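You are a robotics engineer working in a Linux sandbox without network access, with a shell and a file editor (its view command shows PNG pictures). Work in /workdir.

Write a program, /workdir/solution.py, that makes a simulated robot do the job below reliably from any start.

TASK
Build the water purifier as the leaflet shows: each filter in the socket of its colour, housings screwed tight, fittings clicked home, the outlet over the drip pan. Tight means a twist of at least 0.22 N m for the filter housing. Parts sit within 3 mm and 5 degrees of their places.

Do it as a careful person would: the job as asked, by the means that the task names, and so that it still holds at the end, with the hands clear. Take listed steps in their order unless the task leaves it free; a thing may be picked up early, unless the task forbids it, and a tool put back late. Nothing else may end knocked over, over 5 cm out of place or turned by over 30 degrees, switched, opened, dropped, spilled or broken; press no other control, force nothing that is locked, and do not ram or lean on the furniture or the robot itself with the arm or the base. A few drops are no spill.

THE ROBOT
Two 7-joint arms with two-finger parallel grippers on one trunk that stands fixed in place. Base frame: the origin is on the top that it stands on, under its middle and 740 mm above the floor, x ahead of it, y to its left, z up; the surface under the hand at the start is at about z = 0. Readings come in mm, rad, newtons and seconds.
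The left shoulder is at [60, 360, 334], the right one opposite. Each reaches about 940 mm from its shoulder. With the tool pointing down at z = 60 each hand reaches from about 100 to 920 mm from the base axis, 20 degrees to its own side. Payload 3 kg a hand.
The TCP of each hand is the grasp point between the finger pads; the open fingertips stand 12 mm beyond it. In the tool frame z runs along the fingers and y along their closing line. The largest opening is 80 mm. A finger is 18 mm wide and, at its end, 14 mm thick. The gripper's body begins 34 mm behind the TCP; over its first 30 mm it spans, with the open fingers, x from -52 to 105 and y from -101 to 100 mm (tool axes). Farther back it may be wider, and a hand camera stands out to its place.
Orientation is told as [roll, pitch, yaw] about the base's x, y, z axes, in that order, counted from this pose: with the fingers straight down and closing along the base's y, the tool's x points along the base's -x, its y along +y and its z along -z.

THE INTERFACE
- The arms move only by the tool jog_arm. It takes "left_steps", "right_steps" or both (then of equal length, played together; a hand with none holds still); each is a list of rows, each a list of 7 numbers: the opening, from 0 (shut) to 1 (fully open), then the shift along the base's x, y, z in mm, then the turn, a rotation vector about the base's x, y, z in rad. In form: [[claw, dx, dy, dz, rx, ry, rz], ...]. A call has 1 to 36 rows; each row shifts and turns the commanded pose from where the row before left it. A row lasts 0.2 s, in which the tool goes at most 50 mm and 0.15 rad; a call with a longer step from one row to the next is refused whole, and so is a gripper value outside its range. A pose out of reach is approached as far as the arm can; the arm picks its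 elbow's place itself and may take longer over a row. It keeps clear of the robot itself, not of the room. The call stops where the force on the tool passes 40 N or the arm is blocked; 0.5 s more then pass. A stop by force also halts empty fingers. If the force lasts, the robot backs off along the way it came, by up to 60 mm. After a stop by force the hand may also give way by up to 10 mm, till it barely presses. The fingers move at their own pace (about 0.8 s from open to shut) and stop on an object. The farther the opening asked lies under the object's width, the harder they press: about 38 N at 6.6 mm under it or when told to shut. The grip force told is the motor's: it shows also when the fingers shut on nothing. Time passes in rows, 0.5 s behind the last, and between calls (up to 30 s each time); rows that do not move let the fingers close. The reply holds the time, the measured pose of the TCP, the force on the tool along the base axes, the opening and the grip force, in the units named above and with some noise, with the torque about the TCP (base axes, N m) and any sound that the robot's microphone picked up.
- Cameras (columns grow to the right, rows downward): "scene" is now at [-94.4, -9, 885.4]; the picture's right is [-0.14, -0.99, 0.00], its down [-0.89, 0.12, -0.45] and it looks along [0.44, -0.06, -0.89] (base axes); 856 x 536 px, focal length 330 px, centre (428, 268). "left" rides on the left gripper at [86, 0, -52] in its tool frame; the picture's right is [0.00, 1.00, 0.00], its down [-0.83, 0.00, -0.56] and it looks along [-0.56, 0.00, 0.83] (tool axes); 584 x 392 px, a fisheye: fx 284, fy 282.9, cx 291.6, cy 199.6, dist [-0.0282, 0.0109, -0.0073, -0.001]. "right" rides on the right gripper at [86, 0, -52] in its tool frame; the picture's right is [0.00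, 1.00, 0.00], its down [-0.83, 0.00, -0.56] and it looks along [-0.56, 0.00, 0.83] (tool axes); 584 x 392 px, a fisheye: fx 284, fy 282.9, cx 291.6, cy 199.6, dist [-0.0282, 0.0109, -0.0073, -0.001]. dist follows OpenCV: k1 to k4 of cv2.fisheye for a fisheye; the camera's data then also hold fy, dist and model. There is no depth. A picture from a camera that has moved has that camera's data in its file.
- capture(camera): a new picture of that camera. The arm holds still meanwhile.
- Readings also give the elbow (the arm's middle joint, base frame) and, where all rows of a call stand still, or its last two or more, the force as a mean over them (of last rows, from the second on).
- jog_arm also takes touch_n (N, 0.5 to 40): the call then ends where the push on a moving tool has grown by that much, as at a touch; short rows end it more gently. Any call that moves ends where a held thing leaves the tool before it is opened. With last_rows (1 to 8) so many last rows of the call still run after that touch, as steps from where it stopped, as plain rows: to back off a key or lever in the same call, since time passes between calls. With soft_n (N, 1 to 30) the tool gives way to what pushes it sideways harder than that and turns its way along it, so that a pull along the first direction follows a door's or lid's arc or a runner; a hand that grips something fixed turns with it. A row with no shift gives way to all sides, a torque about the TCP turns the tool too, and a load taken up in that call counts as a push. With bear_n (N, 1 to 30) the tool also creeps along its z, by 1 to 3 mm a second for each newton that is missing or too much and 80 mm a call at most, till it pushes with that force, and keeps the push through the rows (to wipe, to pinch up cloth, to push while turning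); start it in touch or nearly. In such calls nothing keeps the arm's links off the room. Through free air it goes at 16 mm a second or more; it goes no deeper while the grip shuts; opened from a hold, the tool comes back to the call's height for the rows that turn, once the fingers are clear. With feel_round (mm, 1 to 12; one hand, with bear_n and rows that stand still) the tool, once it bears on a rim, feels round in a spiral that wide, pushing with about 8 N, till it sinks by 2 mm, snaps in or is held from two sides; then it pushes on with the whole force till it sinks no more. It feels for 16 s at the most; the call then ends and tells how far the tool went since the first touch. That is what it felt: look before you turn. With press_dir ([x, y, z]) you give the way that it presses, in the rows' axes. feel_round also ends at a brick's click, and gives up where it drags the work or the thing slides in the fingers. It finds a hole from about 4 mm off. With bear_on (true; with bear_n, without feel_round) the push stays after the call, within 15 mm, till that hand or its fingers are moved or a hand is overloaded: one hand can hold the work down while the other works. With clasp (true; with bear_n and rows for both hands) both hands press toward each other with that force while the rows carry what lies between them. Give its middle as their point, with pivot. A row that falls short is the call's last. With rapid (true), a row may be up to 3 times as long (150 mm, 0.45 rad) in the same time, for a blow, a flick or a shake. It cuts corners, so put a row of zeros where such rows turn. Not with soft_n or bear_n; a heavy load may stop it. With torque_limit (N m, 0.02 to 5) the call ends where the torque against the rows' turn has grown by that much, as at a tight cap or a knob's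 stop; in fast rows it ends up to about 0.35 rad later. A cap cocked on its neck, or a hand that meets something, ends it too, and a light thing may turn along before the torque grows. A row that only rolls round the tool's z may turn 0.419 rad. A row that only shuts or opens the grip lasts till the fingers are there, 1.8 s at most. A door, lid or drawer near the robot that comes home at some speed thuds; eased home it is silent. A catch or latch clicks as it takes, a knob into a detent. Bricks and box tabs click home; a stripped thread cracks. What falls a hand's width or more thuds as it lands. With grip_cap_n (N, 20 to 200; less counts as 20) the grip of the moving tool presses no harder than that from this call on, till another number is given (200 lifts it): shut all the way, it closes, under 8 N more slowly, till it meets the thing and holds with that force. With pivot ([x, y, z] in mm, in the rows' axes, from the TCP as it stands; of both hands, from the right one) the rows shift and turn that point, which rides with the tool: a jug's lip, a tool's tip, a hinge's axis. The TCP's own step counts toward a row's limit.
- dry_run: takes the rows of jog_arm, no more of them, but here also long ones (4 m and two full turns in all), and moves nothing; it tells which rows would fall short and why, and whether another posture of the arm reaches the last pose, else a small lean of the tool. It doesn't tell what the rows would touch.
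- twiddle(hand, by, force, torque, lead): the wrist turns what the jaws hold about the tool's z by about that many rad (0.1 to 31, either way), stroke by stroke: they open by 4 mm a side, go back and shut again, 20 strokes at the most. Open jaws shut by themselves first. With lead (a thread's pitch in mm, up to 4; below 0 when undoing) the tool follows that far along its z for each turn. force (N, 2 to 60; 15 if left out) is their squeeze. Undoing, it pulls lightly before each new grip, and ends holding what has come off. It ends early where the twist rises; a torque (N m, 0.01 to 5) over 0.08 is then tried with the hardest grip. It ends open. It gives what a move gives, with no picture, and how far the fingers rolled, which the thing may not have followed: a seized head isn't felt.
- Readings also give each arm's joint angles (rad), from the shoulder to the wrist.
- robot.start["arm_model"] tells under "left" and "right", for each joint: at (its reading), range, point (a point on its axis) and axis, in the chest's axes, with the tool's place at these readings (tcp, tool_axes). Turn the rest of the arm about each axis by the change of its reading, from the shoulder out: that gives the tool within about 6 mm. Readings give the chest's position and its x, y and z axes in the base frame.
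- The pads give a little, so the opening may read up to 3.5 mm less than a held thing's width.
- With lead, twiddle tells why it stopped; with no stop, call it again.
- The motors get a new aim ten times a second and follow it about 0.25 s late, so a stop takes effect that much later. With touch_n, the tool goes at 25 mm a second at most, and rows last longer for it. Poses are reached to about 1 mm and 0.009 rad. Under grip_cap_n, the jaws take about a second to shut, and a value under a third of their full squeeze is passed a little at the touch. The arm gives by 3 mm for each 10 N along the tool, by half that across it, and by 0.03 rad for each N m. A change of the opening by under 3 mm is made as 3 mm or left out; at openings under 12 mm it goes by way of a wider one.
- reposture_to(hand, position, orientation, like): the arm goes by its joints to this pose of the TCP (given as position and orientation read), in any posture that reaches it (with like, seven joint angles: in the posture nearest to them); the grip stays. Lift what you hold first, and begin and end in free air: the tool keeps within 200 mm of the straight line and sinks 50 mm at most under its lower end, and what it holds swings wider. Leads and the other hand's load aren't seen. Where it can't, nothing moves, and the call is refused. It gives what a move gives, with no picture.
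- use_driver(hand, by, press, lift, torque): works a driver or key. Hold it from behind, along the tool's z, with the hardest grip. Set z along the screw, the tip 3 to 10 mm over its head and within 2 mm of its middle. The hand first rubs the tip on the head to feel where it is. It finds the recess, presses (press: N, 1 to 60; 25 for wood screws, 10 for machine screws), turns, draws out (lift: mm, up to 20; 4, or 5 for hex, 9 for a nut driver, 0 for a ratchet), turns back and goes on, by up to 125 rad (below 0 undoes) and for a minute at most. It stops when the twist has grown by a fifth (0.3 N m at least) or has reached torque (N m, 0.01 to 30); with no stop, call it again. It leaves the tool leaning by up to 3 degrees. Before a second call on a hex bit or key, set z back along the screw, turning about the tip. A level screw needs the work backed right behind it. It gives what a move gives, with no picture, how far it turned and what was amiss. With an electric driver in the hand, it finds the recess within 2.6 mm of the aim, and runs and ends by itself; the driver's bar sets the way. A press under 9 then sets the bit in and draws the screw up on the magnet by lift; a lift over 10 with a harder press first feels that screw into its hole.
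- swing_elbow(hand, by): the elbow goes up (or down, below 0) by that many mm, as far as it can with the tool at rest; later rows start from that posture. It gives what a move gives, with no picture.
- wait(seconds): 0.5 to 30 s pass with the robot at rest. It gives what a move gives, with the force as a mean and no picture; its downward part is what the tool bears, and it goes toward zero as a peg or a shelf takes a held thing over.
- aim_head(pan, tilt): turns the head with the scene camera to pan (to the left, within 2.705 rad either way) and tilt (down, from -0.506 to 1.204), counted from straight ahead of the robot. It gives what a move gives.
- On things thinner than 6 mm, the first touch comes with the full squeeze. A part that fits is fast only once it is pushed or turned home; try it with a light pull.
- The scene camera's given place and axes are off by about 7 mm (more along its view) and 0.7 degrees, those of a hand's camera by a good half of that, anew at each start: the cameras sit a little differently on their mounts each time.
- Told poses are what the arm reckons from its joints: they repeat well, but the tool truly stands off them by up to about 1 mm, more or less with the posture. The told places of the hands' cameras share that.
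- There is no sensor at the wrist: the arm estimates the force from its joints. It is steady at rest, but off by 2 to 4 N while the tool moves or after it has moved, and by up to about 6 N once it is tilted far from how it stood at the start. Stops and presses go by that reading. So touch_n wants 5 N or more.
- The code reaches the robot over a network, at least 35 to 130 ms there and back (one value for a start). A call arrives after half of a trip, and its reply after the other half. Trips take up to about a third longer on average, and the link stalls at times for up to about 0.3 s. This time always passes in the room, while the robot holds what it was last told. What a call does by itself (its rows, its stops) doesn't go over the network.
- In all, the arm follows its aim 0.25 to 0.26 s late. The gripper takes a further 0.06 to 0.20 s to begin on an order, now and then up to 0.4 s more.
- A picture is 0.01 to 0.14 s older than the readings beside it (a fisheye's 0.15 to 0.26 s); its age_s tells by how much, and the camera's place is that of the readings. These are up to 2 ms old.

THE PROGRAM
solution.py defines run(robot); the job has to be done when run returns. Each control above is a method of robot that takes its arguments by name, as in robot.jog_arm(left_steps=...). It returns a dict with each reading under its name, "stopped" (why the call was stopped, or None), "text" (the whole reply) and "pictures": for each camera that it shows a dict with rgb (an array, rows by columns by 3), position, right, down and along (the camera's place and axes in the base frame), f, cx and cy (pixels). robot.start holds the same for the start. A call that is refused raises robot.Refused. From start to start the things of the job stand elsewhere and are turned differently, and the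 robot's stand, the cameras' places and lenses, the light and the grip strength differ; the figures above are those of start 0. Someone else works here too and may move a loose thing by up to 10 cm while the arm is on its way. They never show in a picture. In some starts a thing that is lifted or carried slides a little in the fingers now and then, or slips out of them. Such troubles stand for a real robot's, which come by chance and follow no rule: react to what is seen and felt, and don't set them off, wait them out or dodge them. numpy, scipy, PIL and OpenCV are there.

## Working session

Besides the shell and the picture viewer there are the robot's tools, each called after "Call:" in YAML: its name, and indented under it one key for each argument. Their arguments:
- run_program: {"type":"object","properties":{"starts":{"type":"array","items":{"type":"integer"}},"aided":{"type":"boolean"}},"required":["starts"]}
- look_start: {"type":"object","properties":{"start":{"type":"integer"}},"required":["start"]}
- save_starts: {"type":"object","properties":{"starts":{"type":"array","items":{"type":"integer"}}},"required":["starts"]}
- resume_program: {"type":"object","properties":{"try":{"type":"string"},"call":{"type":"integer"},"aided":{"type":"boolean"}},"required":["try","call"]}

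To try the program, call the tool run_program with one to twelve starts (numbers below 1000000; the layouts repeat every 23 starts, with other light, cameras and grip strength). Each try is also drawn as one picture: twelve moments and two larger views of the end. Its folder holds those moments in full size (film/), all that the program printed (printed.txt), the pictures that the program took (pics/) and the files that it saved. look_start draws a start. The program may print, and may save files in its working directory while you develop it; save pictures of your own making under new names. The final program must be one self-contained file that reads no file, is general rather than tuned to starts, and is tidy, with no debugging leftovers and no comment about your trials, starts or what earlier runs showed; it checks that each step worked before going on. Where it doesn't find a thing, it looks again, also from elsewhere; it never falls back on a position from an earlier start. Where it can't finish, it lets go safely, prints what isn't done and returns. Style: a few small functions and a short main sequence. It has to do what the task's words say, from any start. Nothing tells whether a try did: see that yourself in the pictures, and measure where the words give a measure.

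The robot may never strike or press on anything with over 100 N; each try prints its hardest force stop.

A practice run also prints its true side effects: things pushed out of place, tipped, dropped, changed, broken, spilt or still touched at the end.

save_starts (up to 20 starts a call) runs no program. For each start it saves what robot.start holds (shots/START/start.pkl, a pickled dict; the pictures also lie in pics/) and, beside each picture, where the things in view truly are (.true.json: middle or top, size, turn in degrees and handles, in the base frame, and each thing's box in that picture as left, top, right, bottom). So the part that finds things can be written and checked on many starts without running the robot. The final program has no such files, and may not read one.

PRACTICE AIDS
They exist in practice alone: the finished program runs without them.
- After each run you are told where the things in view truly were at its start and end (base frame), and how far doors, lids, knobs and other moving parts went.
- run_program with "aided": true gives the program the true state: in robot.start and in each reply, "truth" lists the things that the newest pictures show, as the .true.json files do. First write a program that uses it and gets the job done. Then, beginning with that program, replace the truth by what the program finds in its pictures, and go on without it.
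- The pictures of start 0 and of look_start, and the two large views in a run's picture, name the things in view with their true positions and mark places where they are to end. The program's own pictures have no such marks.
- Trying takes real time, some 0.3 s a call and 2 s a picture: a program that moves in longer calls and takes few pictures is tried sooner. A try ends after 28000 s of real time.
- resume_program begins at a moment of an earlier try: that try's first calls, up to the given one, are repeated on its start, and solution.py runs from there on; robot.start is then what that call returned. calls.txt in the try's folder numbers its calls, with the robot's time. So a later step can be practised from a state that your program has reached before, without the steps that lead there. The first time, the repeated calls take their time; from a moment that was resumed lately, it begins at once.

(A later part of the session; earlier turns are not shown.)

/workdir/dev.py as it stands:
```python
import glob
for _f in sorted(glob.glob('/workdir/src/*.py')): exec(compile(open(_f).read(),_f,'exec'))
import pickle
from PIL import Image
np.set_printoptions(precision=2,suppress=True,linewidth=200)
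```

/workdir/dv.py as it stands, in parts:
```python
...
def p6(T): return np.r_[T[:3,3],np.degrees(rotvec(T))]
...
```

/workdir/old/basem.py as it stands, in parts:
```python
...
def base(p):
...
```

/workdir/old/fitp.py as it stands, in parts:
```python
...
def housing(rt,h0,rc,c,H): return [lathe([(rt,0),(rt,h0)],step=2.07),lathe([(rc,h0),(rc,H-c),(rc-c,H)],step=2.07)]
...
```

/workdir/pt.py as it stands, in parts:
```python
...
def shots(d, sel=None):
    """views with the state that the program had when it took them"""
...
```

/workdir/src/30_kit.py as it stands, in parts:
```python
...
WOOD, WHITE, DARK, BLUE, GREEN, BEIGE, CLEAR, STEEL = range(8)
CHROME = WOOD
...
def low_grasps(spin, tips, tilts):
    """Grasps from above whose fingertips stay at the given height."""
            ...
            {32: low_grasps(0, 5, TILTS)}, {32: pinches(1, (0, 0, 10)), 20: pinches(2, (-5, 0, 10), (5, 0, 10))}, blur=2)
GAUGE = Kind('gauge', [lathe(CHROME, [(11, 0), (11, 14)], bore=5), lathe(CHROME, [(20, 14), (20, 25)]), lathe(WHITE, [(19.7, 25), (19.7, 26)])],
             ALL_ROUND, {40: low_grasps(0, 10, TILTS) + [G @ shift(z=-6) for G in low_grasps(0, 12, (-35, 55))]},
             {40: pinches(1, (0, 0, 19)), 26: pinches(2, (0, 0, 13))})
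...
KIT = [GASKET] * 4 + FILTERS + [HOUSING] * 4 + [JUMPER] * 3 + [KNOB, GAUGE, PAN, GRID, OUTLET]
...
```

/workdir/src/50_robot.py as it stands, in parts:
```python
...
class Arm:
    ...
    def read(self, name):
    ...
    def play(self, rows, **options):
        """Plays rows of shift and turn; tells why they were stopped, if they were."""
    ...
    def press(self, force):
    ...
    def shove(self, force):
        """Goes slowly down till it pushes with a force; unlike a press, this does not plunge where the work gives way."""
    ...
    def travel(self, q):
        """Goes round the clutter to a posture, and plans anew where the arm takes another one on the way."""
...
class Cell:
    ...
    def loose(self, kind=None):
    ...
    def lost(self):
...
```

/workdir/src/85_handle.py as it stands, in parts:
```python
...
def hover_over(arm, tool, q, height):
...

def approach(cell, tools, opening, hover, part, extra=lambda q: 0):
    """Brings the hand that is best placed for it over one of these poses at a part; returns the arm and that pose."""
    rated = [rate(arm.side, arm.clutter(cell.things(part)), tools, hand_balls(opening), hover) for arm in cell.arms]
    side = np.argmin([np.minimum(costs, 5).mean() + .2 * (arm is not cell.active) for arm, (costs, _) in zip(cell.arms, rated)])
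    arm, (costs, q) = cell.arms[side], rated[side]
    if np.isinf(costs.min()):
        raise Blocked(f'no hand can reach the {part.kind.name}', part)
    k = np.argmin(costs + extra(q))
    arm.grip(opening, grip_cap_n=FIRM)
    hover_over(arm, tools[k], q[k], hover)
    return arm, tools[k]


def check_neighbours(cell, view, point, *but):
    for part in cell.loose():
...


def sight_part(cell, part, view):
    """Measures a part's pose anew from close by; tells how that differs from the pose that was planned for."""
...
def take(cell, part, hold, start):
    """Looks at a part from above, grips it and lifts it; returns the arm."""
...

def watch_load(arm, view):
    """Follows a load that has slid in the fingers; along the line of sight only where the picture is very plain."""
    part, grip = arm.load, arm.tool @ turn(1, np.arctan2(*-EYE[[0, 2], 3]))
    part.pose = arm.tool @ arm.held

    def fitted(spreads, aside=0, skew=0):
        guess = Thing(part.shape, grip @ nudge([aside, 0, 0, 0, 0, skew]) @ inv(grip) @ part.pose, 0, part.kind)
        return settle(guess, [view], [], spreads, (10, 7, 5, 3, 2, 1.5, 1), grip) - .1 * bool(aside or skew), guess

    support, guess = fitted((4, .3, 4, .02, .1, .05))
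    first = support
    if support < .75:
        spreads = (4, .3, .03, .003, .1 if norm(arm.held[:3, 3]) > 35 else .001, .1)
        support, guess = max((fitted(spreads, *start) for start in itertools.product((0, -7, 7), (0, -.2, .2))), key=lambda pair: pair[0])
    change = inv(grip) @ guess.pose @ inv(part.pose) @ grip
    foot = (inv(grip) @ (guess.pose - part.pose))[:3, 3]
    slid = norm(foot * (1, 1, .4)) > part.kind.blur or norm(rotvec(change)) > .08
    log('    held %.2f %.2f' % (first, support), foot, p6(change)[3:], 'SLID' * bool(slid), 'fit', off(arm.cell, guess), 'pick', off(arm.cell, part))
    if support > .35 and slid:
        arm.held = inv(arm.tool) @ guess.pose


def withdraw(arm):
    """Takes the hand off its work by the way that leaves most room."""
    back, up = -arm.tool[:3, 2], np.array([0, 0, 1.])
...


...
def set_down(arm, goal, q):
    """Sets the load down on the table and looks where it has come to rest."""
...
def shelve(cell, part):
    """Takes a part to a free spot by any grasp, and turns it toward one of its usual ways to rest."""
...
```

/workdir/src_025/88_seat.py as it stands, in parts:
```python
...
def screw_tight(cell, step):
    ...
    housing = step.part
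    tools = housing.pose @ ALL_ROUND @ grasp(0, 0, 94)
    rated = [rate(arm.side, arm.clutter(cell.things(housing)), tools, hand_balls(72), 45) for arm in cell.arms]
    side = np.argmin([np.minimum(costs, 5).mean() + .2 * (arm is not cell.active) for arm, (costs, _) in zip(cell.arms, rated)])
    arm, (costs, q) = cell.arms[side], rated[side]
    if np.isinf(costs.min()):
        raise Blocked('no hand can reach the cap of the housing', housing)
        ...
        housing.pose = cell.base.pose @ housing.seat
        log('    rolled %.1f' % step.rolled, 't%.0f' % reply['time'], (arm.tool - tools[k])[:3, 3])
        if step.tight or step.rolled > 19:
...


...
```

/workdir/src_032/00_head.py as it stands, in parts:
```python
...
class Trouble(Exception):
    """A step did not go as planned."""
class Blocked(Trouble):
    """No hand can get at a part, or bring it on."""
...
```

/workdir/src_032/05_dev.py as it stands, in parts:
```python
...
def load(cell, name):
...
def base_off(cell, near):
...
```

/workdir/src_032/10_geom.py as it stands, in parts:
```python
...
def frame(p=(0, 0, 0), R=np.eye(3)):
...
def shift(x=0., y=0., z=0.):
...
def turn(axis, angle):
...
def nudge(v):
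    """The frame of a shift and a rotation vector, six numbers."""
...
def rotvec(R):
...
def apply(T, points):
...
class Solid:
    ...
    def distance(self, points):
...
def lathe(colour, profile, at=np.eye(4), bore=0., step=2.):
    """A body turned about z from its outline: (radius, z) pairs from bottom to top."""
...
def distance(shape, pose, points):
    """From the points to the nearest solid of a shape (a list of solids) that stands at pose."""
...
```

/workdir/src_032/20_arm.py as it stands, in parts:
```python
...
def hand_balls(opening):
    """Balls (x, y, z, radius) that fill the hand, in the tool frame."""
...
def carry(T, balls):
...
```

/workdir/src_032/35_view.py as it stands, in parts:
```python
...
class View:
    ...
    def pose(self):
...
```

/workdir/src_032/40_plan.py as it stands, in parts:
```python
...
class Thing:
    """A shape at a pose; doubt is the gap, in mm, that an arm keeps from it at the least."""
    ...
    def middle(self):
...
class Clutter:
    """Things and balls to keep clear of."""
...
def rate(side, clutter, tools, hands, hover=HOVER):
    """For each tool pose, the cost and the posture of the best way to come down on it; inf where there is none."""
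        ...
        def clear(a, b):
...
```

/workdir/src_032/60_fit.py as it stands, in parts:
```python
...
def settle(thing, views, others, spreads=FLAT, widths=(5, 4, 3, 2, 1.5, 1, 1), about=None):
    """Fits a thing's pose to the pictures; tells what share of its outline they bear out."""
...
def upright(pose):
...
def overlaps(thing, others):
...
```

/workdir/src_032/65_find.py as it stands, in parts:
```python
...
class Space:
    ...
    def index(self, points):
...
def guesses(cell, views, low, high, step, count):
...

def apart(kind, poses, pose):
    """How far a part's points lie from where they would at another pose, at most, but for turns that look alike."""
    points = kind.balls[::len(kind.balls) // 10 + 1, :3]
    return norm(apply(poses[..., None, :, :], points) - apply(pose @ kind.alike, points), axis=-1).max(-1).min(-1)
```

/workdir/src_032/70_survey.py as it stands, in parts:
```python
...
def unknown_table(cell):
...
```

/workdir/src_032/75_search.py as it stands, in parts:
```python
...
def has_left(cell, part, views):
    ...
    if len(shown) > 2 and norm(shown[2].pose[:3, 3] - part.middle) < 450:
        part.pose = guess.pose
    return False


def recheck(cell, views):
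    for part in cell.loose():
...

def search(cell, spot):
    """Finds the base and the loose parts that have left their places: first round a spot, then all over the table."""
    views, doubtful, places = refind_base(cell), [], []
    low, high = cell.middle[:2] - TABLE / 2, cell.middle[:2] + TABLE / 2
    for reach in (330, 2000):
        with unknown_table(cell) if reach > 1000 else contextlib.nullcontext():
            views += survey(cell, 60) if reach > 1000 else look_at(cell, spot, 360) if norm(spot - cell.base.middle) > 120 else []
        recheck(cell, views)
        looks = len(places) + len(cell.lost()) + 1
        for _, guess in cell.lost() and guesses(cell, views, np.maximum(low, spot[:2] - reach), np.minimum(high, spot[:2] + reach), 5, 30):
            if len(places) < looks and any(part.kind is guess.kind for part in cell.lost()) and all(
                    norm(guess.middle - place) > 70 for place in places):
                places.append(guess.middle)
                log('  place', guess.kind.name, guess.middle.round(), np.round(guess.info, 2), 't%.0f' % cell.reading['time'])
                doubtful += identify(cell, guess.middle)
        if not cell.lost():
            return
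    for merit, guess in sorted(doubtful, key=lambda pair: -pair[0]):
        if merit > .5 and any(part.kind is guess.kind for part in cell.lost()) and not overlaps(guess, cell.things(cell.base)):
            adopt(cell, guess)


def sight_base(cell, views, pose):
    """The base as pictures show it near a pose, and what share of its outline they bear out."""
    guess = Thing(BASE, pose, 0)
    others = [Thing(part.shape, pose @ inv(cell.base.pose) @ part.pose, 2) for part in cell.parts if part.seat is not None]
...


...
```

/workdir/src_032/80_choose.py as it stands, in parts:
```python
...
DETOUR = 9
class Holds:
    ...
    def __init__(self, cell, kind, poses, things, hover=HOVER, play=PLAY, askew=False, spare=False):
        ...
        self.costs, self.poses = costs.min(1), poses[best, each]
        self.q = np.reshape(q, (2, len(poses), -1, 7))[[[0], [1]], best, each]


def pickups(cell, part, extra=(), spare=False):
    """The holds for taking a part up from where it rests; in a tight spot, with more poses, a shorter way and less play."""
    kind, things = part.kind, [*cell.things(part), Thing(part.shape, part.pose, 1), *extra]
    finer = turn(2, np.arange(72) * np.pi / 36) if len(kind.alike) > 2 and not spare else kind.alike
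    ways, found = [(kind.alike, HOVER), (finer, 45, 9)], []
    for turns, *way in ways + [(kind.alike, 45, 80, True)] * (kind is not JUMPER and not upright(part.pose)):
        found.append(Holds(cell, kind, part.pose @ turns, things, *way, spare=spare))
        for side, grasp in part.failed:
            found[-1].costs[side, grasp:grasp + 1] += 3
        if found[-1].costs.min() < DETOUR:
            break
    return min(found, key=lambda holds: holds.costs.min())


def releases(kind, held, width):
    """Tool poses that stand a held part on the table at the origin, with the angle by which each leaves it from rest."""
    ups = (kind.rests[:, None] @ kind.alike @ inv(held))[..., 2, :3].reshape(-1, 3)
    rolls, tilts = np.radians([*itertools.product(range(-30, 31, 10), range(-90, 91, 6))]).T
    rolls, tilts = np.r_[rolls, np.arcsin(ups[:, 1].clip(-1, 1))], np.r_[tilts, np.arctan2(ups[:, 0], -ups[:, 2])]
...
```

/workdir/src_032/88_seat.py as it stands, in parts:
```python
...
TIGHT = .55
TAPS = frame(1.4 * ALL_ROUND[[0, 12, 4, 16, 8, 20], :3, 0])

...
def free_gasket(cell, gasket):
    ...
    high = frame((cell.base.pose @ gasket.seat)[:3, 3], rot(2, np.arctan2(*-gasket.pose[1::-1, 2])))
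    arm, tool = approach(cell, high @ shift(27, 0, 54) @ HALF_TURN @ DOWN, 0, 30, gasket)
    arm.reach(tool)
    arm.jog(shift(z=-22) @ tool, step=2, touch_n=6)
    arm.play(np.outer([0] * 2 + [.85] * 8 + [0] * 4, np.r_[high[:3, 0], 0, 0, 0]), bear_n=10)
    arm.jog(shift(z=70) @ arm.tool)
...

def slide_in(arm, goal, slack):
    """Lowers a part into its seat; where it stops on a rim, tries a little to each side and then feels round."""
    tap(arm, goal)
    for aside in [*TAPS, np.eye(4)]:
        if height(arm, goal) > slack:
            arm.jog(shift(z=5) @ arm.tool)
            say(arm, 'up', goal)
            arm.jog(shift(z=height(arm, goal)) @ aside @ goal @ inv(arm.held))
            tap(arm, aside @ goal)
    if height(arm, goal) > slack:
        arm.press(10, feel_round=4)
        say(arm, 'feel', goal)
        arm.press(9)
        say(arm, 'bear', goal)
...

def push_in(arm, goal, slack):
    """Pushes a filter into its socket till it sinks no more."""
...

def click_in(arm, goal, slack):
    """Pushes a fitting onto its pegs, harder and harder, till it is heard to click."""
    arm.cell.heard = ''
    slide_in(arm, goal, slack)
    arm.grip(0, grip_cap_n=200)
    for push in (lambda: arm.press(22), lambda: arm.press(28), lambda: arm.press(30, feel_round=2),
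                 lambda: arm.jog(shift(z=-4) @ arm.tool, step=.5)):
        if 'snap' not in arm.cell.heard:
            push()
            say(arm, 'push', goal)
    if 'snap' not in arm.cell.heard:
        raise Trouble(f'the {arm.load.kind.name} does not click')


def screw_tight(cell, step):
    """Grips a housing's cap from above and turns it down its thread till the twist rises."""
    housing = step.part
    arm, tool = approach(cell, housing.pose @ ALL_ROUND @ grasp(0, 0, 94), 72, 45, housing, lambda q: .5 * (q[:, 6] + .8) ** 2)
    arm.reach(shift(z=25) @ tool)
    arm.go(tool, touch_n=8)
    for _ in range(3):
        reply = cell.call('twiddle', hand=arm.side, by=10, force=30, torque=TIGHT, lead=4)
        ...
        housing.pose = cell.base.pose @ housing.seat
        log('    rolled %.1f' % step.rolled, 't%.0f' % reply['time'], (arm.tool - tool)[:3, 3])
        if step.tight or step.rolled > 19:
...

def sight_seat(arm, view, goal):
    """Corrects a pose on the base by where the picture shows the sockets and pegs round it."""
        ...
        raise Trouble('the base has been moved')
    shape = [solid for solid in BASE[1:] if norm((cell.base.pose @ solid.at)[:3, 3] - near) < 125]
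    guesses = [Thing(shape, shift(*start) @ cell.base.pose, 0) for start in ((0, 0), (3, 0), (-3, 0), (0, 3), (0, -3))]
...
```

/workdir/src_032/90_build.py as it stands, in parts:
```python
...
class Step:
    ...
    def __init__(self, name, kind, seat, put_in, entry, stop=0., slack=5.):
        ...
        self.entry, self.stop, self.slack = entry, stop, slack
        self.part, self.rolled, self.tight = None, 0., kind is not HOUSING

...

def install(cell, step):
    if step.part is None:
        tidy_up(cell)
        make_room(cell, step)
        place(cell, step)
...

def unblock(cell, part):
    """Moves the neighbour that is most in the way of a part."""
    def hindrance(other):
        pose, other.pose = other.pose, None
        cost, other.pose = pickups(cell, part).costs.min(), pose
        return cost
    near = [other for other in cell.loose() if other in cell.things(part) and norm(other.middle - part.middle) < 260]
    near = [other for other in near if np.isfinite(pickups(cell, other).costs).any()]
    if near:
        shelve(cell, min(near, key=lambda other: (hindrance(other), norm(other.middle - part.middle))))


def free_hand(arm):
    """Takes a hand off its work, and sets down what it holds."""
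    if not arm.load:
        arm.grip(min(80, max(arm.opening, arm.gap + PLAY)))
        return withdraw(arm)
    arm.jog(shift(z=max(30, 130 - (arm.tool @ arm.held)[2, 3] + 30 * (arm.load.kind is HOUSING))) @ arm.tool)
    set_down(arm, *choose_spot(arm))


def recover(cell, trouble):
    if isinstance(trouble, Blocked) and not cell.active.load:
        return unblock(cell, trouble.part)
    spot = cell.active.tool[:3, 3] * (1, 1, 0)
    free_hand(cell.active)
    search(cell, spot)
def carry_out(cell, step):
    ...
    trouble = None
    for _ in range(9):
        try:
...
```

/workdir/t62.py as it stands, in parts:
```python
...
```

View /workdir/v/a.png

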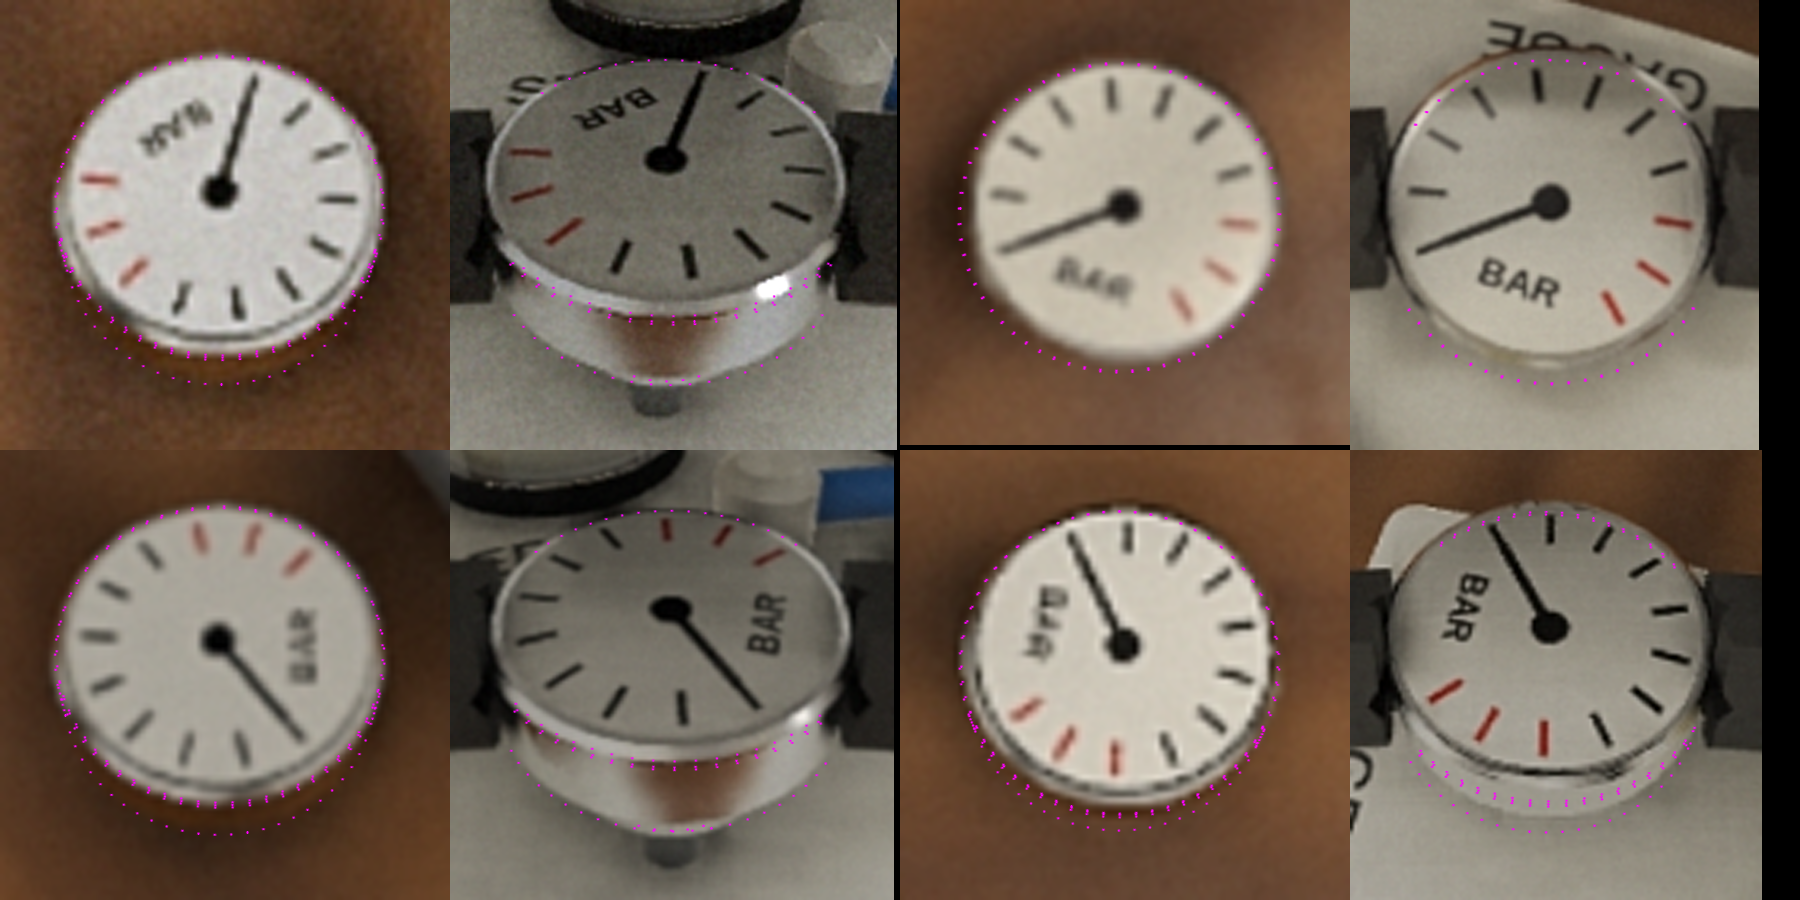

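```bash
cd /workdir; python - <<'E'
s=open('src/85_handle.py').read()
a=s.index('def watch_load'); b=s.index('def withdraw')
s=s[:a]+'''def watch_load(arm, view):
    """Follows a load that has slid in the fingers; along the line of sight only where the picture is very plain."""
    part, grip = arm.load, arm.tool @ turn(1, np.arctan2(*-EYE[[0, 2], 3]))
    part.pose = arm.tool @ arm.held

    def fitted(spreads, widths=(10, 7, 5, 3, 2, 1.5, 1), aside=0, skew=0):
        guess = Thing(part.shape, grip @ nudge([aside, 0, 0, 0, 0, skew]) @ inv(grip) @ part.pose, 0, part.kind)
        return settle(guess, [view], [], spreads, widths, grip), guess

    support, guess = fitted((4, .3, 4, .02, .1, .05))
    first = support; steady = 0
    if support < .75:
        steady = fitted((1, 1, .03, .001, .001, .001), (3, 2, 1.5, 1))[0]
        spreads = (4, .3, .03, .003, .1 if norm(arm.held[:3, 3]) > 35 else .001, .1)
        fits = [fitted(spreads, aside=aside, skew=skew) for aside in (0, -7, 7) for skew in (0, -.2, .2) if steady < .45]
        support, guess = max([(max(steady + .12, .35), part)] + fits, key=lambda pair: pair[0])
    foot = (inv(grip) @ (guess.pose - part.pose))[:3, 3]
    slid = norm(foot * (1, 1, .4)) > part.kind.blur or np.arccos(min(1, (guess.pose @ inv(part.pose))[:3, :3].trace() / 2 - .5)) > .09
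    log('    held %.2f %.2f %.2f' % (first, steady, support), foot, p6(inv(grip) @ guess.pose @ inv(part.pose) @ grip)[3:], 'SLID' * bool(slid), 'fit', off(arm.cell, guess), 'pick', off(arm.cell, part))
    if slid:
        arm.held = inv(arm.tool) @ guess.pose


'''+s[b:]
s=s.replace("np.arccos(min(1, (guess.pose @ inv(part.pose))[:3, :3].trace() / 2 - .5))","norm(rotvec(guess.pose @ inv(part.pose)))")
open('src/85_handle.py','w').write(s)
s=open('src/30_kit.py').read()
s=s.replace("lathe(CHROME, [(20, 14), (20, 25)]), lathe(WHITE, [(19.7, 25), (19.7, 26)])]","lathe(CHROME, [(20, 14), (20, 24.6)]), lathe(WHITE, [(19, 24.6), (18.6, 26)])]")
open('src/30_kit.py','w').write(s)
E
(python t62.py 029_start27 029_start32 > tmp/a.txt &  python t62.py 029_start29 029_start43 > tmp/b.txt; wait); cat tmp/a.txt tmp/b.txt | grep 'SLID\|start\|gauge\|t1226' | sed -E 's/  +/ /g; s/\[ /[/g; s/ \]/]/g; s/, / /g;s/\b0\.([0-9])/.\1/g' | cut -c1-160
cat > t65.py <<'E'
from pt import *
for d in ('029_start27','029_start32','025_start5','025_start39'):
    v=list(shots('runs/'+d,lambda r:r['name'] in r['loads'] and KIT[r['loads'][r['name']][0]] is GAUGE))[0]
    u=list(shots('runs/'+d,[v.k-1]))[0]; dev.TRUTH[:]=u.truth or []; g=[p for p in u.parts if p.kind is GAUGE][0]; sight_part(type('C',(),{'things':lambda s,*a:[]})(),g,u)
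E
python t65.py
```

```text
029_start27
housing g11 t 607 held .35 .22 .45 [2.69 -.3 -.02] [.06 .55 11.46] SLID fit err [-2.5 2. -.6] pick err [-.3 1.6 -.7]
gauge g2 t1275 held .55 .46 .58 [0. 0. 0.] [-0. -0. 0.] fit err [-.9 .2 .4] pick err [-.9 .2 .4]
029_start32
gasket g15 t 244 held .83 .00 .83 [2.63 -.76 -2.87] [1.9 3.79 -.23] SLID fit err [0. -.2 1.4] pick err [2.4 -1.7 -1.1]
gasket g14 t 308 held .88 .00 .88 [1.47 -.47 -.98] [1.58 -.68 -.48] SLID fit err [.7 -.2 -.3] pick err [2.4 -.3 -.8]
jumper g11 t1626 held .80 .00 .80 [1.99 .18 -5.61] [.5 2.93 3.03] SLID fit pick 
gauge g9 t1852 held .61 .49 .61 [0. 0. 0.] [-0. -0. 0.] fit err [1. 0. -0.] pick err [1. 0. -0.]
029_start29
gasket g12 t 268 held .87 .00 .87 [1.75 -.79 -.37] [2.48 1.93 -1.37] SLID fit err [.3 -.1 -.1] pick err [1.9 .5 .4]
housing g22 t1060 held .59 .33 .60 [.3 -.41 0.] [4.31 -.08 -5.07] SLID fit err [.2 1.8 -.9] pick err [1.8 3. -.8]
jumper g1 t1748 held .28 .27 .39 [11.91 .33 0.] [-0. -0. .09] SLID fit pick 
029_start43
gasket g15 t 303 held .84 .00 .84 [3.9 -.11 -.16] [.45 -.01 -.05] SLID fit err [-.2 .5 -.2] pick err [1.8 -2.8 .1]
housing g3 t 937 held .20 .23 .45 [8.34 18.9 .01] [-.01 -.05 12.12] SLID fit err [.3 .1 -.3] pick err [.1 8.4 9.]
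housing g3 t1005 held .15 .14 .50 [7.62 19.39 7.94] [.42 -4.67 12.56] SLID fit err [-.4 -.8 -1.3] pick err [8.1 -4.5 7.7]
jumper g11 t1226 held .47 .33 .47 [1.8 .06 0.] [-.01 -0. -3.37] fit pick 
jumper g6 t1419 held .87 .00 .87 [-1.14 .88 -5.39] [-1.05 -1.03 -.06] SLID fit pick 
jumper g6 t1572 held .86 .00 .86 [.36 .53 -.14] [-.85 -10.19 -.15] SLID fit pick 
jumper g6 t1875 held .87 .00 .87 [1.71 .74 -3.31] [-1.21 -9.96 .55] SLID fit pick 
jumper g6 t2181 held .83 .00 .83 [.37 1.13 -7.38] [-1.71 4.24 .53] SLID fit pick 
jumper g6 t2323 held .86 .00 .86 [-.3 .21 -6.8] [-.91 -.76 -.37] SLID fit pick 
  sight gauge [0.78] [ 0.32 -1.38  0.02] err [ 1.4 -0.5  0. ]
  sight gauge [0.91] [ 0.09  0.41 -0.01] err [ 0.  -0.2 -0. ]
  sight gauge [0.79] [0.85 0.46 0.01] err [ 0.7  0.1 -0. ]
  sight gauge [0.88] [ 0.41  0.4  -0.03] err [-0.3  0.7 -0.1]
```

```bash
cd /workdir; python - <<'E'
def sub(f,a,b):
    s=open('src/'+f).read(); assert s.count(a)==1,(f,a,s.count(a)); open('src/'+f,'w').write(s.replace(a,b))
def block(f,a,b,new):
    s=open('src/'+f).read(); i=s.index(a); j=s.index(b,i) if b else len(s); open('src/'+f,'w').write(s[:i]+new+s[j:])

sub('88_seat.py',"TAPS = frame(1.4 * ALL_ROUND[[0, 12, 4, 16, 8, 20], :3, 0])","TAPS = frame(np.r_[1.4 * ALL_ROUND[[0, 12, 4, 16, 8, 20], :3, 0], 3.3 * ALL_ROUND[[3, 15, 9, 21, 0, 12, 6, 18], :3, 0]])")
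block('88_seat.py','def slide_in','def push_in','''def slide_in(arm, goal, slack):
    """Lowers a part into its seat; where it stops on a rim, tries a little to each side."""
    tap(arm, goal)
    for aside in TAPS:
        if height(arm, goal) > slack:
            arm.jog(shift(z=5) @ arm.tool)
            arm.jog(shift(z=height(arm, goal)) @ aside @ goal @ inv(arm.held))
            tap(arm, aside @ goal)
    if not -9 < height(arm, goal) < slack + 1.5:
        raise Trouble(f'the {arm.load.kind.name} does not go into its seat')


''')
block('88_seat.py','def click_in','def screw_tight','''def click_in(arm, goal, slack):
    """Pushes a fitting onto its pegs, harder and harder, till it is heard to click."""
    arm.cell.heard = ''
    slide_in(arm, goal, slack)
    for force in (20, 26, 31):
        if 'snap' not in arm.cell.heard:
            arm.shove(force)
            say(arm, 'push', goal)
    if 'snap' not in arm.cell.heard:
        raise Trouble(f'the {arm.load.kind.name} does not click')


''')
block('88_seat.py','def sight_seat','    shape = [solid','''def seems_moved(cell, view, goal):
    """Whether a picture that looks down on the base fails to show it in its place."""
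    whole, support = sight_base(cell, [view], cell.base.pose)
    log('    whole %.2f n%d z%.0f' % (support, whole.seen, view.pose[2, 3]), (whole.pose @ inv(cell.base.pose) @ goal - goal)[:2, 3], base_off(cell, 0))
    return view.pose[2, 3] > TOP + 70 and whole.seen > 20 and (support < .3 or norm(whole.pose @ inv(cell.base.pose) @ goal - goal) > 6)


def sight_seat(arm, view, goal):
    """Corrects a pose on the base by where the picture shows the sockets and pegs round it."""
    cell, near = arm.cell, goal[:3, 3]
''')
sub('90_build.py',"""    watch_load(arm, view)
    goal = sight_seat""","""    watch_load(arm, view)
    if not step.doubted and seems_moved(cell, view, goal):
        step.doubted = True
        raise Trouble('the base has been moved')
    goal = sight_seat""")
sub('90_build.py',"self.part, self.rolled, self.tight = None, 0., kind is not HOUSING","self.part, self.doubted, self.rolled, self.tight = None, False, 0., kind is not HOUSING")

# pickups
block('80_choose.py','def pickups','def releases','''def pickups(cell, part, extra=(), spare=False):
    """The holds for taking a part up from where it rests; in a tight spot, with more poses, a shorter way and less play."""
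    kind, things = part.kind, [*cell.things(part), Thing(part.shape, part.pose, 1), *extra]
    finer = turn(2, np.arange(72) * np.pi / 36) if len(kind.alike) > 2 and not spare else kind.alike
    ways, found = [(kind.alike, things, HOVER), (finer, things, 45, 9)], []
    if kind is not JUMPER and not upright(part.pose):
        ways.append((kind.alike, things, 45, 80, True))
    for turns, *way in ways:
        found.append(Holds(cell, kind, part.pose @ turns, *way, spare=spare))
        if found[-1].shun(part.failed) < DETOUR:
            break
    if spare and all(np.isinf(holds.costs).all() for holds in found):
        found = [Holds(cell, kind, part.pose @ finer, [Thing(t.shape, t.pose, t.doubt / 4) for t in things], 45, 6, spare=True)]
        found[0].shun(part.failed)
    return min(found, key=lambda holds: holds.costs.min())


''')
sub('80_choose.py',"""        self.q = np.reshape(q, (2, len(poses), -1, 7))[[[0], [1]], best, each]
""","""        self.q = np.reshape(q, (2, len(poses), -1, 7))[[[0], [1]], best, each]

    def shun(self, failed):
        \"\"\"Makes the holds that have failed dearer; returns the lowest cost.\"\"\"
        for side, grasp in failed:
            self.costs[side, grasp:grasp + 1] += 3
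        return self.costs.min()
""")
sub('85_handle.py',"""    if np.isinf(costs.min()):
        raise Blocked(f'no way to move the {kind.name}', part)
    arm = take(cell, part, np.unravel_index(costs.argmin(), costs.shape), start)
    set_down(arm, *choose_spot(arm))
""","""    if np.isinf(costs.min()) or len(part.failed) > 2:
        raise Blocked(f'no way to move the {kind.name}', part)
    arm = take(cell, part, np.unravel_index(costs.argmin(), costs.shape), start)
    set_down(arm, *choose_spot(arm))


def ways_out(cell, part):
    \"\"\"Level shifts that bring a part into the open, and a cost for each.\"\"\"
    ways, things = 45 * ALL_ROUND[:, :3, 0], cell.things(part)
    paths = carry(frame(ways[:, None] * [[.3], [.6], [1]] + (0, 0, 3)) @ part.pose, part.kind.balls * (1, 1, 1, 0))
    hindered = -Clutter([Thing(thing.shape, thing.pose, 1) for thing in things]).room(paths).clip(None, 0).min(-1).sum(-1)
    room = np.min([distance(thing.shape, thing.pose, part.middle + ways + (0, 0, 35)) for thing in things], 0)
    brink = (np.abs(part.middle + ways - cell.middle)[:, :2] - TABLE / 2 + 150).max(1).clip(0)
    return ways, .4 * hindered + (brink - room) / 6


def drag(cell, part):
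    \"\"\"Draws a part that no grasp gets at into the open, with closed fingertips pressed on its top.\"\"\"
    points, hand = apply(part.pose, part.kind.points), hand_balls(0)
    tops = np.random.default_rng().choice(points[points[:, 2] > points[:, 2].max() - 3], 16)
    tools = (frame(tops)[:, None, None] @ ALL_ROUND[:, None] @ low_grasps(0, 0, (0, -15, 15, -30, 30, 50))).reshape(-1, 4, 4)
    ways, costs = ways_out(cell, part)
    clutter = cell.active.clutter(cell.things(part))
    costs = costs[:, None] + [np.where(np.min([clutter.room(carry(frame(way * k) @ tools, hand)).min(1) for k in (.3, .6, 1)], 0) > .5, 0, np.inf)
                              for way in ways]
    extra = costs.min(0) + norm(tools[:, :2, 3] - part.middle[:2], axis=1) / 10 + 2 * tools[:, 2, 2]
    arm, k = approach(cell, tools, 0, 60, part, lambda q: extra)
    way = ways[costs[:, k].argmin()]
    log('  drag', part.kind.name, part.middle.round(), way.round(), 'lean %.0f' % np.degrees(np.arccos(-tools[k, 2, 2])), 't%.0f' % cell.reading['time'])
    arm.reach(shift(z=15) @ tools[k])
    arm.jog(shift(z=-8) @ tools[k], step=2, touch_n=5)
    say(arm, 'touch')
    arm.press(6)
    arm.jog(frame(way) @ arm.tool, step=2.5, touch_n=12)
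    say(arm, 'dragged')
    withdraw(arm)
    part.pose, place = None, part.middle + way / 2
    part.failed.clear()
    identify(cell, place)
    if part.pose is None:
        raise Trouble(f'the {part.kind.name} is not where it was drawn to')
""")
block('85_handle.py','def approach','def check_neighbours','''def approach(cell, tools, opening, hover, part, extra=lambda q: 0):
    """Brings the hand that is best placed for it over one of these poses at a part; returns the arm and which pose."""
    rated = [rate(arm.side, arm.clutter(cell.things(part)), tools, hand_balls(opening), hover) for arm in cell.arms]
    costs = [cost + extra(q) + np.minimum(cost, 5).mean() + .2 * (arm is not cell.active) for arm, (cost, q) in zip(cell.arms, rated)]
    side, k = np.unravel_index(np.argmin(costs), np.shape(costs))
    if np.isinf(costs[side][k]):
        raise Blocked(f'no hand can reach the {part.kind.name}', part)
    arm = cell.arms[side]
    arm.grip(opening, grip_cap_n=FIRM)
    hover_over(arm, tools[k], rated[side][1][k], hover)
    return arm, k


''')
sub('88_seat.py',"""    arm, tool = approach(cell, high @ shift(27, 0, 54) @ HALF_TURN @ DOWN, 0, 30, gasket)
    arm.reach(tool)
    arm.jog(shift(z=-22) @ tool, step=2, touch_n=6)
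""","""    tools = high @ shift(27, 0, 54) @ HALF_TURN @ DOWN
    arm, k = approach(cell, tools, 0, 30, gasket)
    arm.reach(tools[k])
    arm.jog(shift(z=-22) @ tools[k], step=2, touch_n=6)
""")
sub('88_seat.py',"""    arm, tool = approach(cell, housing.pose @ ALL_ROUND @ grasp(0, 0, 94), 72, 45, housing, lambda q: .5 * (q[:, 6] + .8) ** 2)
    arm.reach(shift(z=25) @ tool)
    arm.go(tool, touch_n=8)
""","""    tools = housing.pose @ ALL_ROUND @ grasp(0, 0, 94)
    arm, k = approach(cell, tools, 72, 45, housing, lambda q: .5 * (q[:, 6] + .8) ** 2)
    arm.reach(shift(z=25) @ tools[k])
    arm.go(tools[k], touch_n=8)
""")
sub('88_seat.py',"(arm.tool - tool)[:3, 3])","(arm.tool - tools[k])[:3, 3])")
block('90_build.py','def unblock','def free_hand','''def unblock(cell, part):
    """Gets at a part: by a spare grasp, by moving a neighbour that is in the way, or by drawing it into the open."""
    def movable(thing):
        return len(thing.failed) < 3 and np.isfinite(pickups(cell, thing, spare=True).costs).any()

    def hinders(other):
        pose, other.pose = other.pose, None
        freed, other.pose = part.seat is not None or movable(part), pose
        return freed

    if part.seat is None and movable(part):
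        return shelve(cell, part)
    near = [other for other in cell.loose() if other in cell.things(part) and norm(other.middle - part.middle) < 200]
    near = [other for other in sorted(near, key=lambda other: norm(other.middle - part.middle))[:4] if movable(other)]
    if other := next(filter(hinders, near), None):
        return shelve(cell, other)
    if part.seat is None:
        try:
            drag(cell, part)
        except Blocked:
            if not near:
                raise
            shelve(cell, near[0])


''')
sub('90_build.py',"for _ in range(9):","for _ in range(14):")
sub('90_build.py',"""def install(cell, step):
    if step.part is None:
""","""def install(cell, step):
    step.part = step.part or next((part for part in cell.parts if part.kind is step.kind and part.seat is step.seat), None)
    if step.part is None:
""")
sub('75_search.py',"""    part.pose = guess.pose
    log('  found'""","""    part.pose = guess.pose
    for seat in SEATS if part.kind is GASKET else ():
        if norm(part.middle - apply(cell.base.pose @ seat, GASKET.middle[None])) < 3.5:
            part.seat, part.pose = seat, cell.base.pose @ seat
    log('  found'""")
block('75_search.py','def search','def sight_base','''def search(cell, spot):
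    """Finds the base and the loose parts that have left their places: first round a spot, then all over the table."""
    views, doubtful, places = refind_base(cell), [], []
    low, high = cell.middle[:2] - TABLE / 2, cell.middle[:2] + TABLE / 2
    for reach in (330, 2000):
        with unknown_table(cell) if reach > 1000 else contextlib.nullcontext():
            views += survey(cell, 60) if reach > 1000 else look_at(cell, spot, 360) if norm(spot - cell.base.middle) > 120 else []
        recheck(cell, views)
        looks = len(places) + len(cell.lost()) + 1
        found = cell.lost() and guesses(cell, views, np.maximum(low, spot[:2] - reach), np.minimum(high, spot[:2] + reach), 5, 30)
        for _, guess in sorted(found, key=lambda pair: .3 * sum(norm(pair[1].middle - place) < 70 for place in cell.searched) - pair[0]):
            if len(places) < looks and any(part.kind is guess.kind for part in cell.lost()) and all(
                    norm(guess.middle - place) > 70 for place in places):
                places.append(guess.middle)
                log('  place', guess.kind.name, guess.middle.round(), np.round(guess.info, 2), 't%.0f' % cell.reading['time'])
                doubtful += identify(cell, guess.middle)
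        if not cell.lost():
            return cell.searched.clear()
    cell.searched += places
    for merit, guess in sorted(doubtful, key=lambda pair: -pair[0]):
        if merit > .5 and any(part.kind is guess.kind for part in cell.lost()) and not overlaps(guess, cell.things(cell.base)):
            adopt(cell, guess)


''')
s=open('src/65_find.py').read(); s=s[:s.index('\n\ndef apart')]; open('src/65_find.py','w').write(s)
E
cat t21.py; cat > t56.py <<'E'
from t55 import *
import dev
class Stop(Exception): pass
def fake_hover(arm,tool,q,h): print('   hover',arm.side,p6(tool).round()); arm.reach=lambda g:(_ for _ in ()).throw(Stop())
dev.hover_over=fake_hover
for n in map(int,sys.argv[1:]):
    cell,part=case(n); t0=time.time()
    for a in cell.arms: a.grip=lambda *x,**k:0
    print(n,part.kind.name,p6(inv(cell.base.pose)@part.pose).round(),'base yaw %.0f'%p6(cell.base.pose)[5],'pick %.1f'%pickups(cell,part,spare=True).costs.min(),'%.0fs'%(time.time()-t0))
    try: drag(cell,part)
    except Stop: print('   %.0fs'%(time.time()-t0))
    except Trouble as e: print('   ',e)
E
(python t56.py 5 9 12 20 21 22 > tmp/a.txt 2>&1 & python t56.py 24 25 26 27 30 > tmp/b.txt 2>&1; wait); cat tmp/a.txt tmp/b.txt | cut -c1-140
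```

```text
# offline rehearsal with a kinematic stand-in: vision and contact stubbed out
from t23 import *
import fake
class F2(Fake):
    def __init__(s,n): super().__init__(n); s.r['text']=''; s.cell=None; s.calls=0
    def jog_arm(s,**k):
        r=super().jog_arm(**k); s.calls+=1
        for a in s.cell.arms:
            if s.r[a.side+'_finger_gap']==0: s.r[a.side+'_finger_gap']=s.width
        s.r['text']='heard: snap'; s.r['stopped']=None; return s.r
    def twiddle(s,**k): return dict(s.r,text='fingers rolled: 15.5',stopped='twist')
out=[]
def take2(cell,part,hold,start):
    cell.robot.width=part.kind.widths[hold[1]]
    out.append(' %s:%s%s%s%s(%.0f)'%(part.kind.name.split()[-1][:3],'RL'[hold[0]],desc(part.kind,hold[1]) if start.costs[hold]>3 or start.hover<90 else '','*'*int(start.openings.min()==80),'_'*(start.hover<90),start.costs[hold])); return _take(cell,part,hold,start)
_take=dev.take; dev.take=take2
dev.sight_part=lambda *a:np.eye(4); dev.check_neighbours=dev.watch_load=dev.confirm=dev.say=dev.note=dev.save=dev.search=lambda *a:None
dev.truth_at=lambda *a:None; dev.sight_seat=lambda arm,view,goal:goal; dev.refind_base=lambda *a:None; Cell.look=lambda *a:None
dev.log=lambda *a,**k: out.append(' ['+str(a[1])+']') if a[0] in('!!','  walled in') else None
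for st in map(int,sys.argv[1:]):
    r=F2(st); cell=r.cell=Cell(r); load(cell,rundir(st)+'/state.pkl'); t0=time.time(); out.clear()
    for a in cell.arms: cell.reading=r.set(a.side,PARKED)
    o=cell.parts[-1]
    if o.pose[2,2]<.5:
        rest=OUTLET.rests[1 if o.pose[2,1]>0 else 2]; R=o.pose[:3,:3]@rest[:3,:3].T; o.pose=frame(o.pose[:3,3]*(1,1,0),rot(2,np.arctan2(R[1,0],R[0,0])))@rest
    try:
        for step in leaflet_steps(SEATS): carry_out(cell,step)
    except Trouble as e: out.append(' FAILED '+step.name)
    print(st,'%.0fs'%(time.time()-t0),''.join(out),flush=True)
5 knob [ -30.  116.    7.    5.  -39. -169.] base yaw -89 pick inf 3s
   hover right [443. 272.  43.   0. 180.   0.]
  drag knob [449. 278.  16.] [ 23. -39.   0.] lean 0 t280
   26s
9 membrane filter [ 207.  -30.    4.  -24.  103. -108.] base yaw -90 pick 0.6 4s
   hover left [ 264. -262.   40.  135.  103.  -18.]
  drag membrane filter [ 273. -253.    8.] [-43. -12.   0.] lean 15 t203
   25s
12 drip pan [ 153. -238.   -0.    0.    0.   89.] base yaw -90 pick inf 0s
   hover left [ 120.  -31.   33.  -20. -149.   -5.]
  drag drip pan [97. -3.  9.] [45.  0.  0.] lean 30 t67
   23s
20 jumper [137. 224.  13. -14. -94. 138.] base yaw -90 pick 0.3 0s
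   hover right [553. -99.  43. -22. 164.   3.]
  drag jumper [ 556. -116.   18.] [-39.  22.   0.] lean 15 t316
   23s
21 jumper [ 67. -17.  50. -89.  -2.   2.] base yaw -89 pick inf 0s
   hover right [320. 165.  72.  22. 164.  -3.]
  drag jumper [327. 181.  50.] [-32.  32.   0.] lean 15 t1058
   25s
22 gauge [101.  66.  41. -55. -19. -34.] base yaw -89 pick inf 6s
   hover right [ 407.  158.   84.   -0. -130.   -0.]
  drag gauge [407. 148.  48.] [45.  0.  0.] lean 50 t1105
   33s
24 outlet [ 22. 126.  37.  77. -43. -60.] base yaw -89 pick inf 1s
   hover left [ 447.  236.   73.  -20. -149.   -5.]
  drag outlet [402. 275.  41.] [39. 22.  0.] lean 30 t1181
   25s
25 drip pan [ -78. -116.   22.  -85.   73.   66.] base yaw -89 pick inf 1s
   hover right [ 218.  322.   72. -151.   63.   41.]
  drag drip pan [219. 324.  20.] [-39. -22.   0.] lean 30 t1212
   23s
26 jumper [66.  5. 30.  2. -3.  3.] base yaw -89 pick inf 0s
   hover right [335. 169.  74. 169. -22.  45.]
  drag jumper [333. 181.  45.] [-45.   0.   0.] lean 30 t1262
   27s
27 knob [139. -60.  36.  -4.   1. 140.] base yaw -89 pick 0.3 3s
   hover right [ 266.   95.   71.   64. -153.    8.]
  drag knob [271. 107.  46.] [ -0. -45.   0.] lean 15 t1308
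   27s
30 jumper [-94.  23.  42.   2.  -2.  89.] base yaw -90 pick 0.7 0s
   hover right [352. 109.  85. 178.  -0.  23.]
  drag jumper [367. 111.  57.] [-45.   0.   0.] lean 15 t1278
   26s
```

```bash
cd /workdir; python - <<'E'
def sub(f,a,b):
    s=open('src/'+f).read(); assert s.count(a)==1,(f,a,s.count(a)); open('src/'+f,'w').write(s.replace(a,b))
sub('85_handle.py',"""    return ways, .4 * hindered + (brink - room) / 6
""","""    costs = .4 * hindered + (brink - room) / 6
    return ways[np.argsort(costs)[:8]], np.sort(costs)[:8]
""")
sub('85_handle.py',"""    tops = np.random.default_rng().choice(points[points[:, 2] > points[:, 2].max() - 3], 16)
""","""    tops = np.random.default_rng().choice(points[points[:, 2] > points[:, 2].max() - 3], 12)
""")
sub('85_handle.py',"""    costs = costs[:, None] + [np.where(np.min([clutter.room(carry(frame(way * k) @ tools, hand)).min(1) for k in (.3, .6, 1)], 0) > .5, 0, np.inf)
                              for way in ways]
""","""    room = np.array([[clutter.room(carry(frame(way * k) @ tools, hand)).min(1) for k in (.3, .6, 1)] for way in ways])
    costs = np.where(room.min(1) > .5, costs[:, None], np.inf)
""")
E
sed -i 's/dev.sight_seat=lambda arm,view,goal:goal;/dev.sight_seat=lambda arm,view,goal:goal; dev.seems_moved=lambda *a:False;/' t21.py
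(python t21.py 0 2 4 6 8 10 12 14 16 18 20 22 > tmp/a.txt 2>&1 & python t21.py 1 3 5 7 9 11 13 15 17 19 21 > tmp/b.txt 2>&1; wait); cat tmp/a.txt tmp/b.txt | sed -E 's/ [a-z]{3}:[RL]\([0-9]\)//g' | cut -c1-260
```

```text
Still running in the background as job /tmp/bash_jobs.1000/eb70cfea640b (pid 10211).
```

```bash
cat /tmp/bash_jobs.1000/eb70cfea640b/stdout /tmp/bash_jobs.1000/eb70cfea640b/stderr | cut -c1-200; cd /workdir; cat > solution.py <<'E'
import sys; sys.path.insert(0,'/workdir')
from xp import *
def run(robot):
    S=os.getcwd().split('start')[-1]
    cell=restore(robot,f'/workdir/runs/029_start{S}',{'27':68,'32':71}[S])
    steps=leaflet_steps(SEATS)[12:]
    try:
        for step in steps: carry_out(cell,step)
    except Trouble as e: log('FAILED',e)
    for arm in cell.arms: arm.travel(PARKED)
E
```

```text
0 53s  gas:R4:-0/16(6) gas:L4:-0/16(7) hou:R57:-90/90(4) gau:L40:-35/32_(3)
2 49s  gas:L4:-0/16(3) jum:R57:60/22(3) jum:L30:-135/15(4)
4 60s  [housing]
6 61s  hou:L57:75/90*_(6) jum:R30:-135/15(4)
8 61s  gas:R4:-0/16(3) gas:L4:-0/16(4) jum:R57:60/22(4) jum:L57:-40/22(4)
10 84s  hou:R57:75/90(7) [no free way for the right arm] hou:R57:75/90(10) [no free way for the right arm]
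12 55s  out:L9:70/55(3)
14 46s  gas:R4:-0/16(6) jum:L57:60/22(5)
16 77s  hou:R53:-115/18*_(4)
18 71s  gas:R4:-0/16(7)
20 62s  gas:L4:52/17(4) hou:R57:-30/90*_(5)
22 86s  gas:L4:-0/16(4) [no way to move the gasket] gas:L4:52/17(4)
1 115s  gas:L4:-0/16(10) gas:R4:-29/17(4) [no free way for the right arm] [no free way for the right arm] [no free way for the right arm] [no free way for the right arm] [no free way for the right arm
3 66s  gas:R4:-0/16(10)
5 66s  gas:L4:52/17(4) hou:L57:75/90(3)
7 61s  gas:L4:-0/16(4)
9 52s  pan:L71:52/21(5)
11 61s  hou:L57:75/90(4) hou:L53:90/50(5) jum:L10:-180/20_(5)
13 69s  gas:L4:-22/17_(4)
15 73s  gas:L4:-0/16(3)
17 91s  gas:R4:-0/16(8) [no free way for the right arm]
19 78s  gas:R4:-0/16(3) [drip pan]
21 72s  [jumper] jum:L30:-158/15(3)
```

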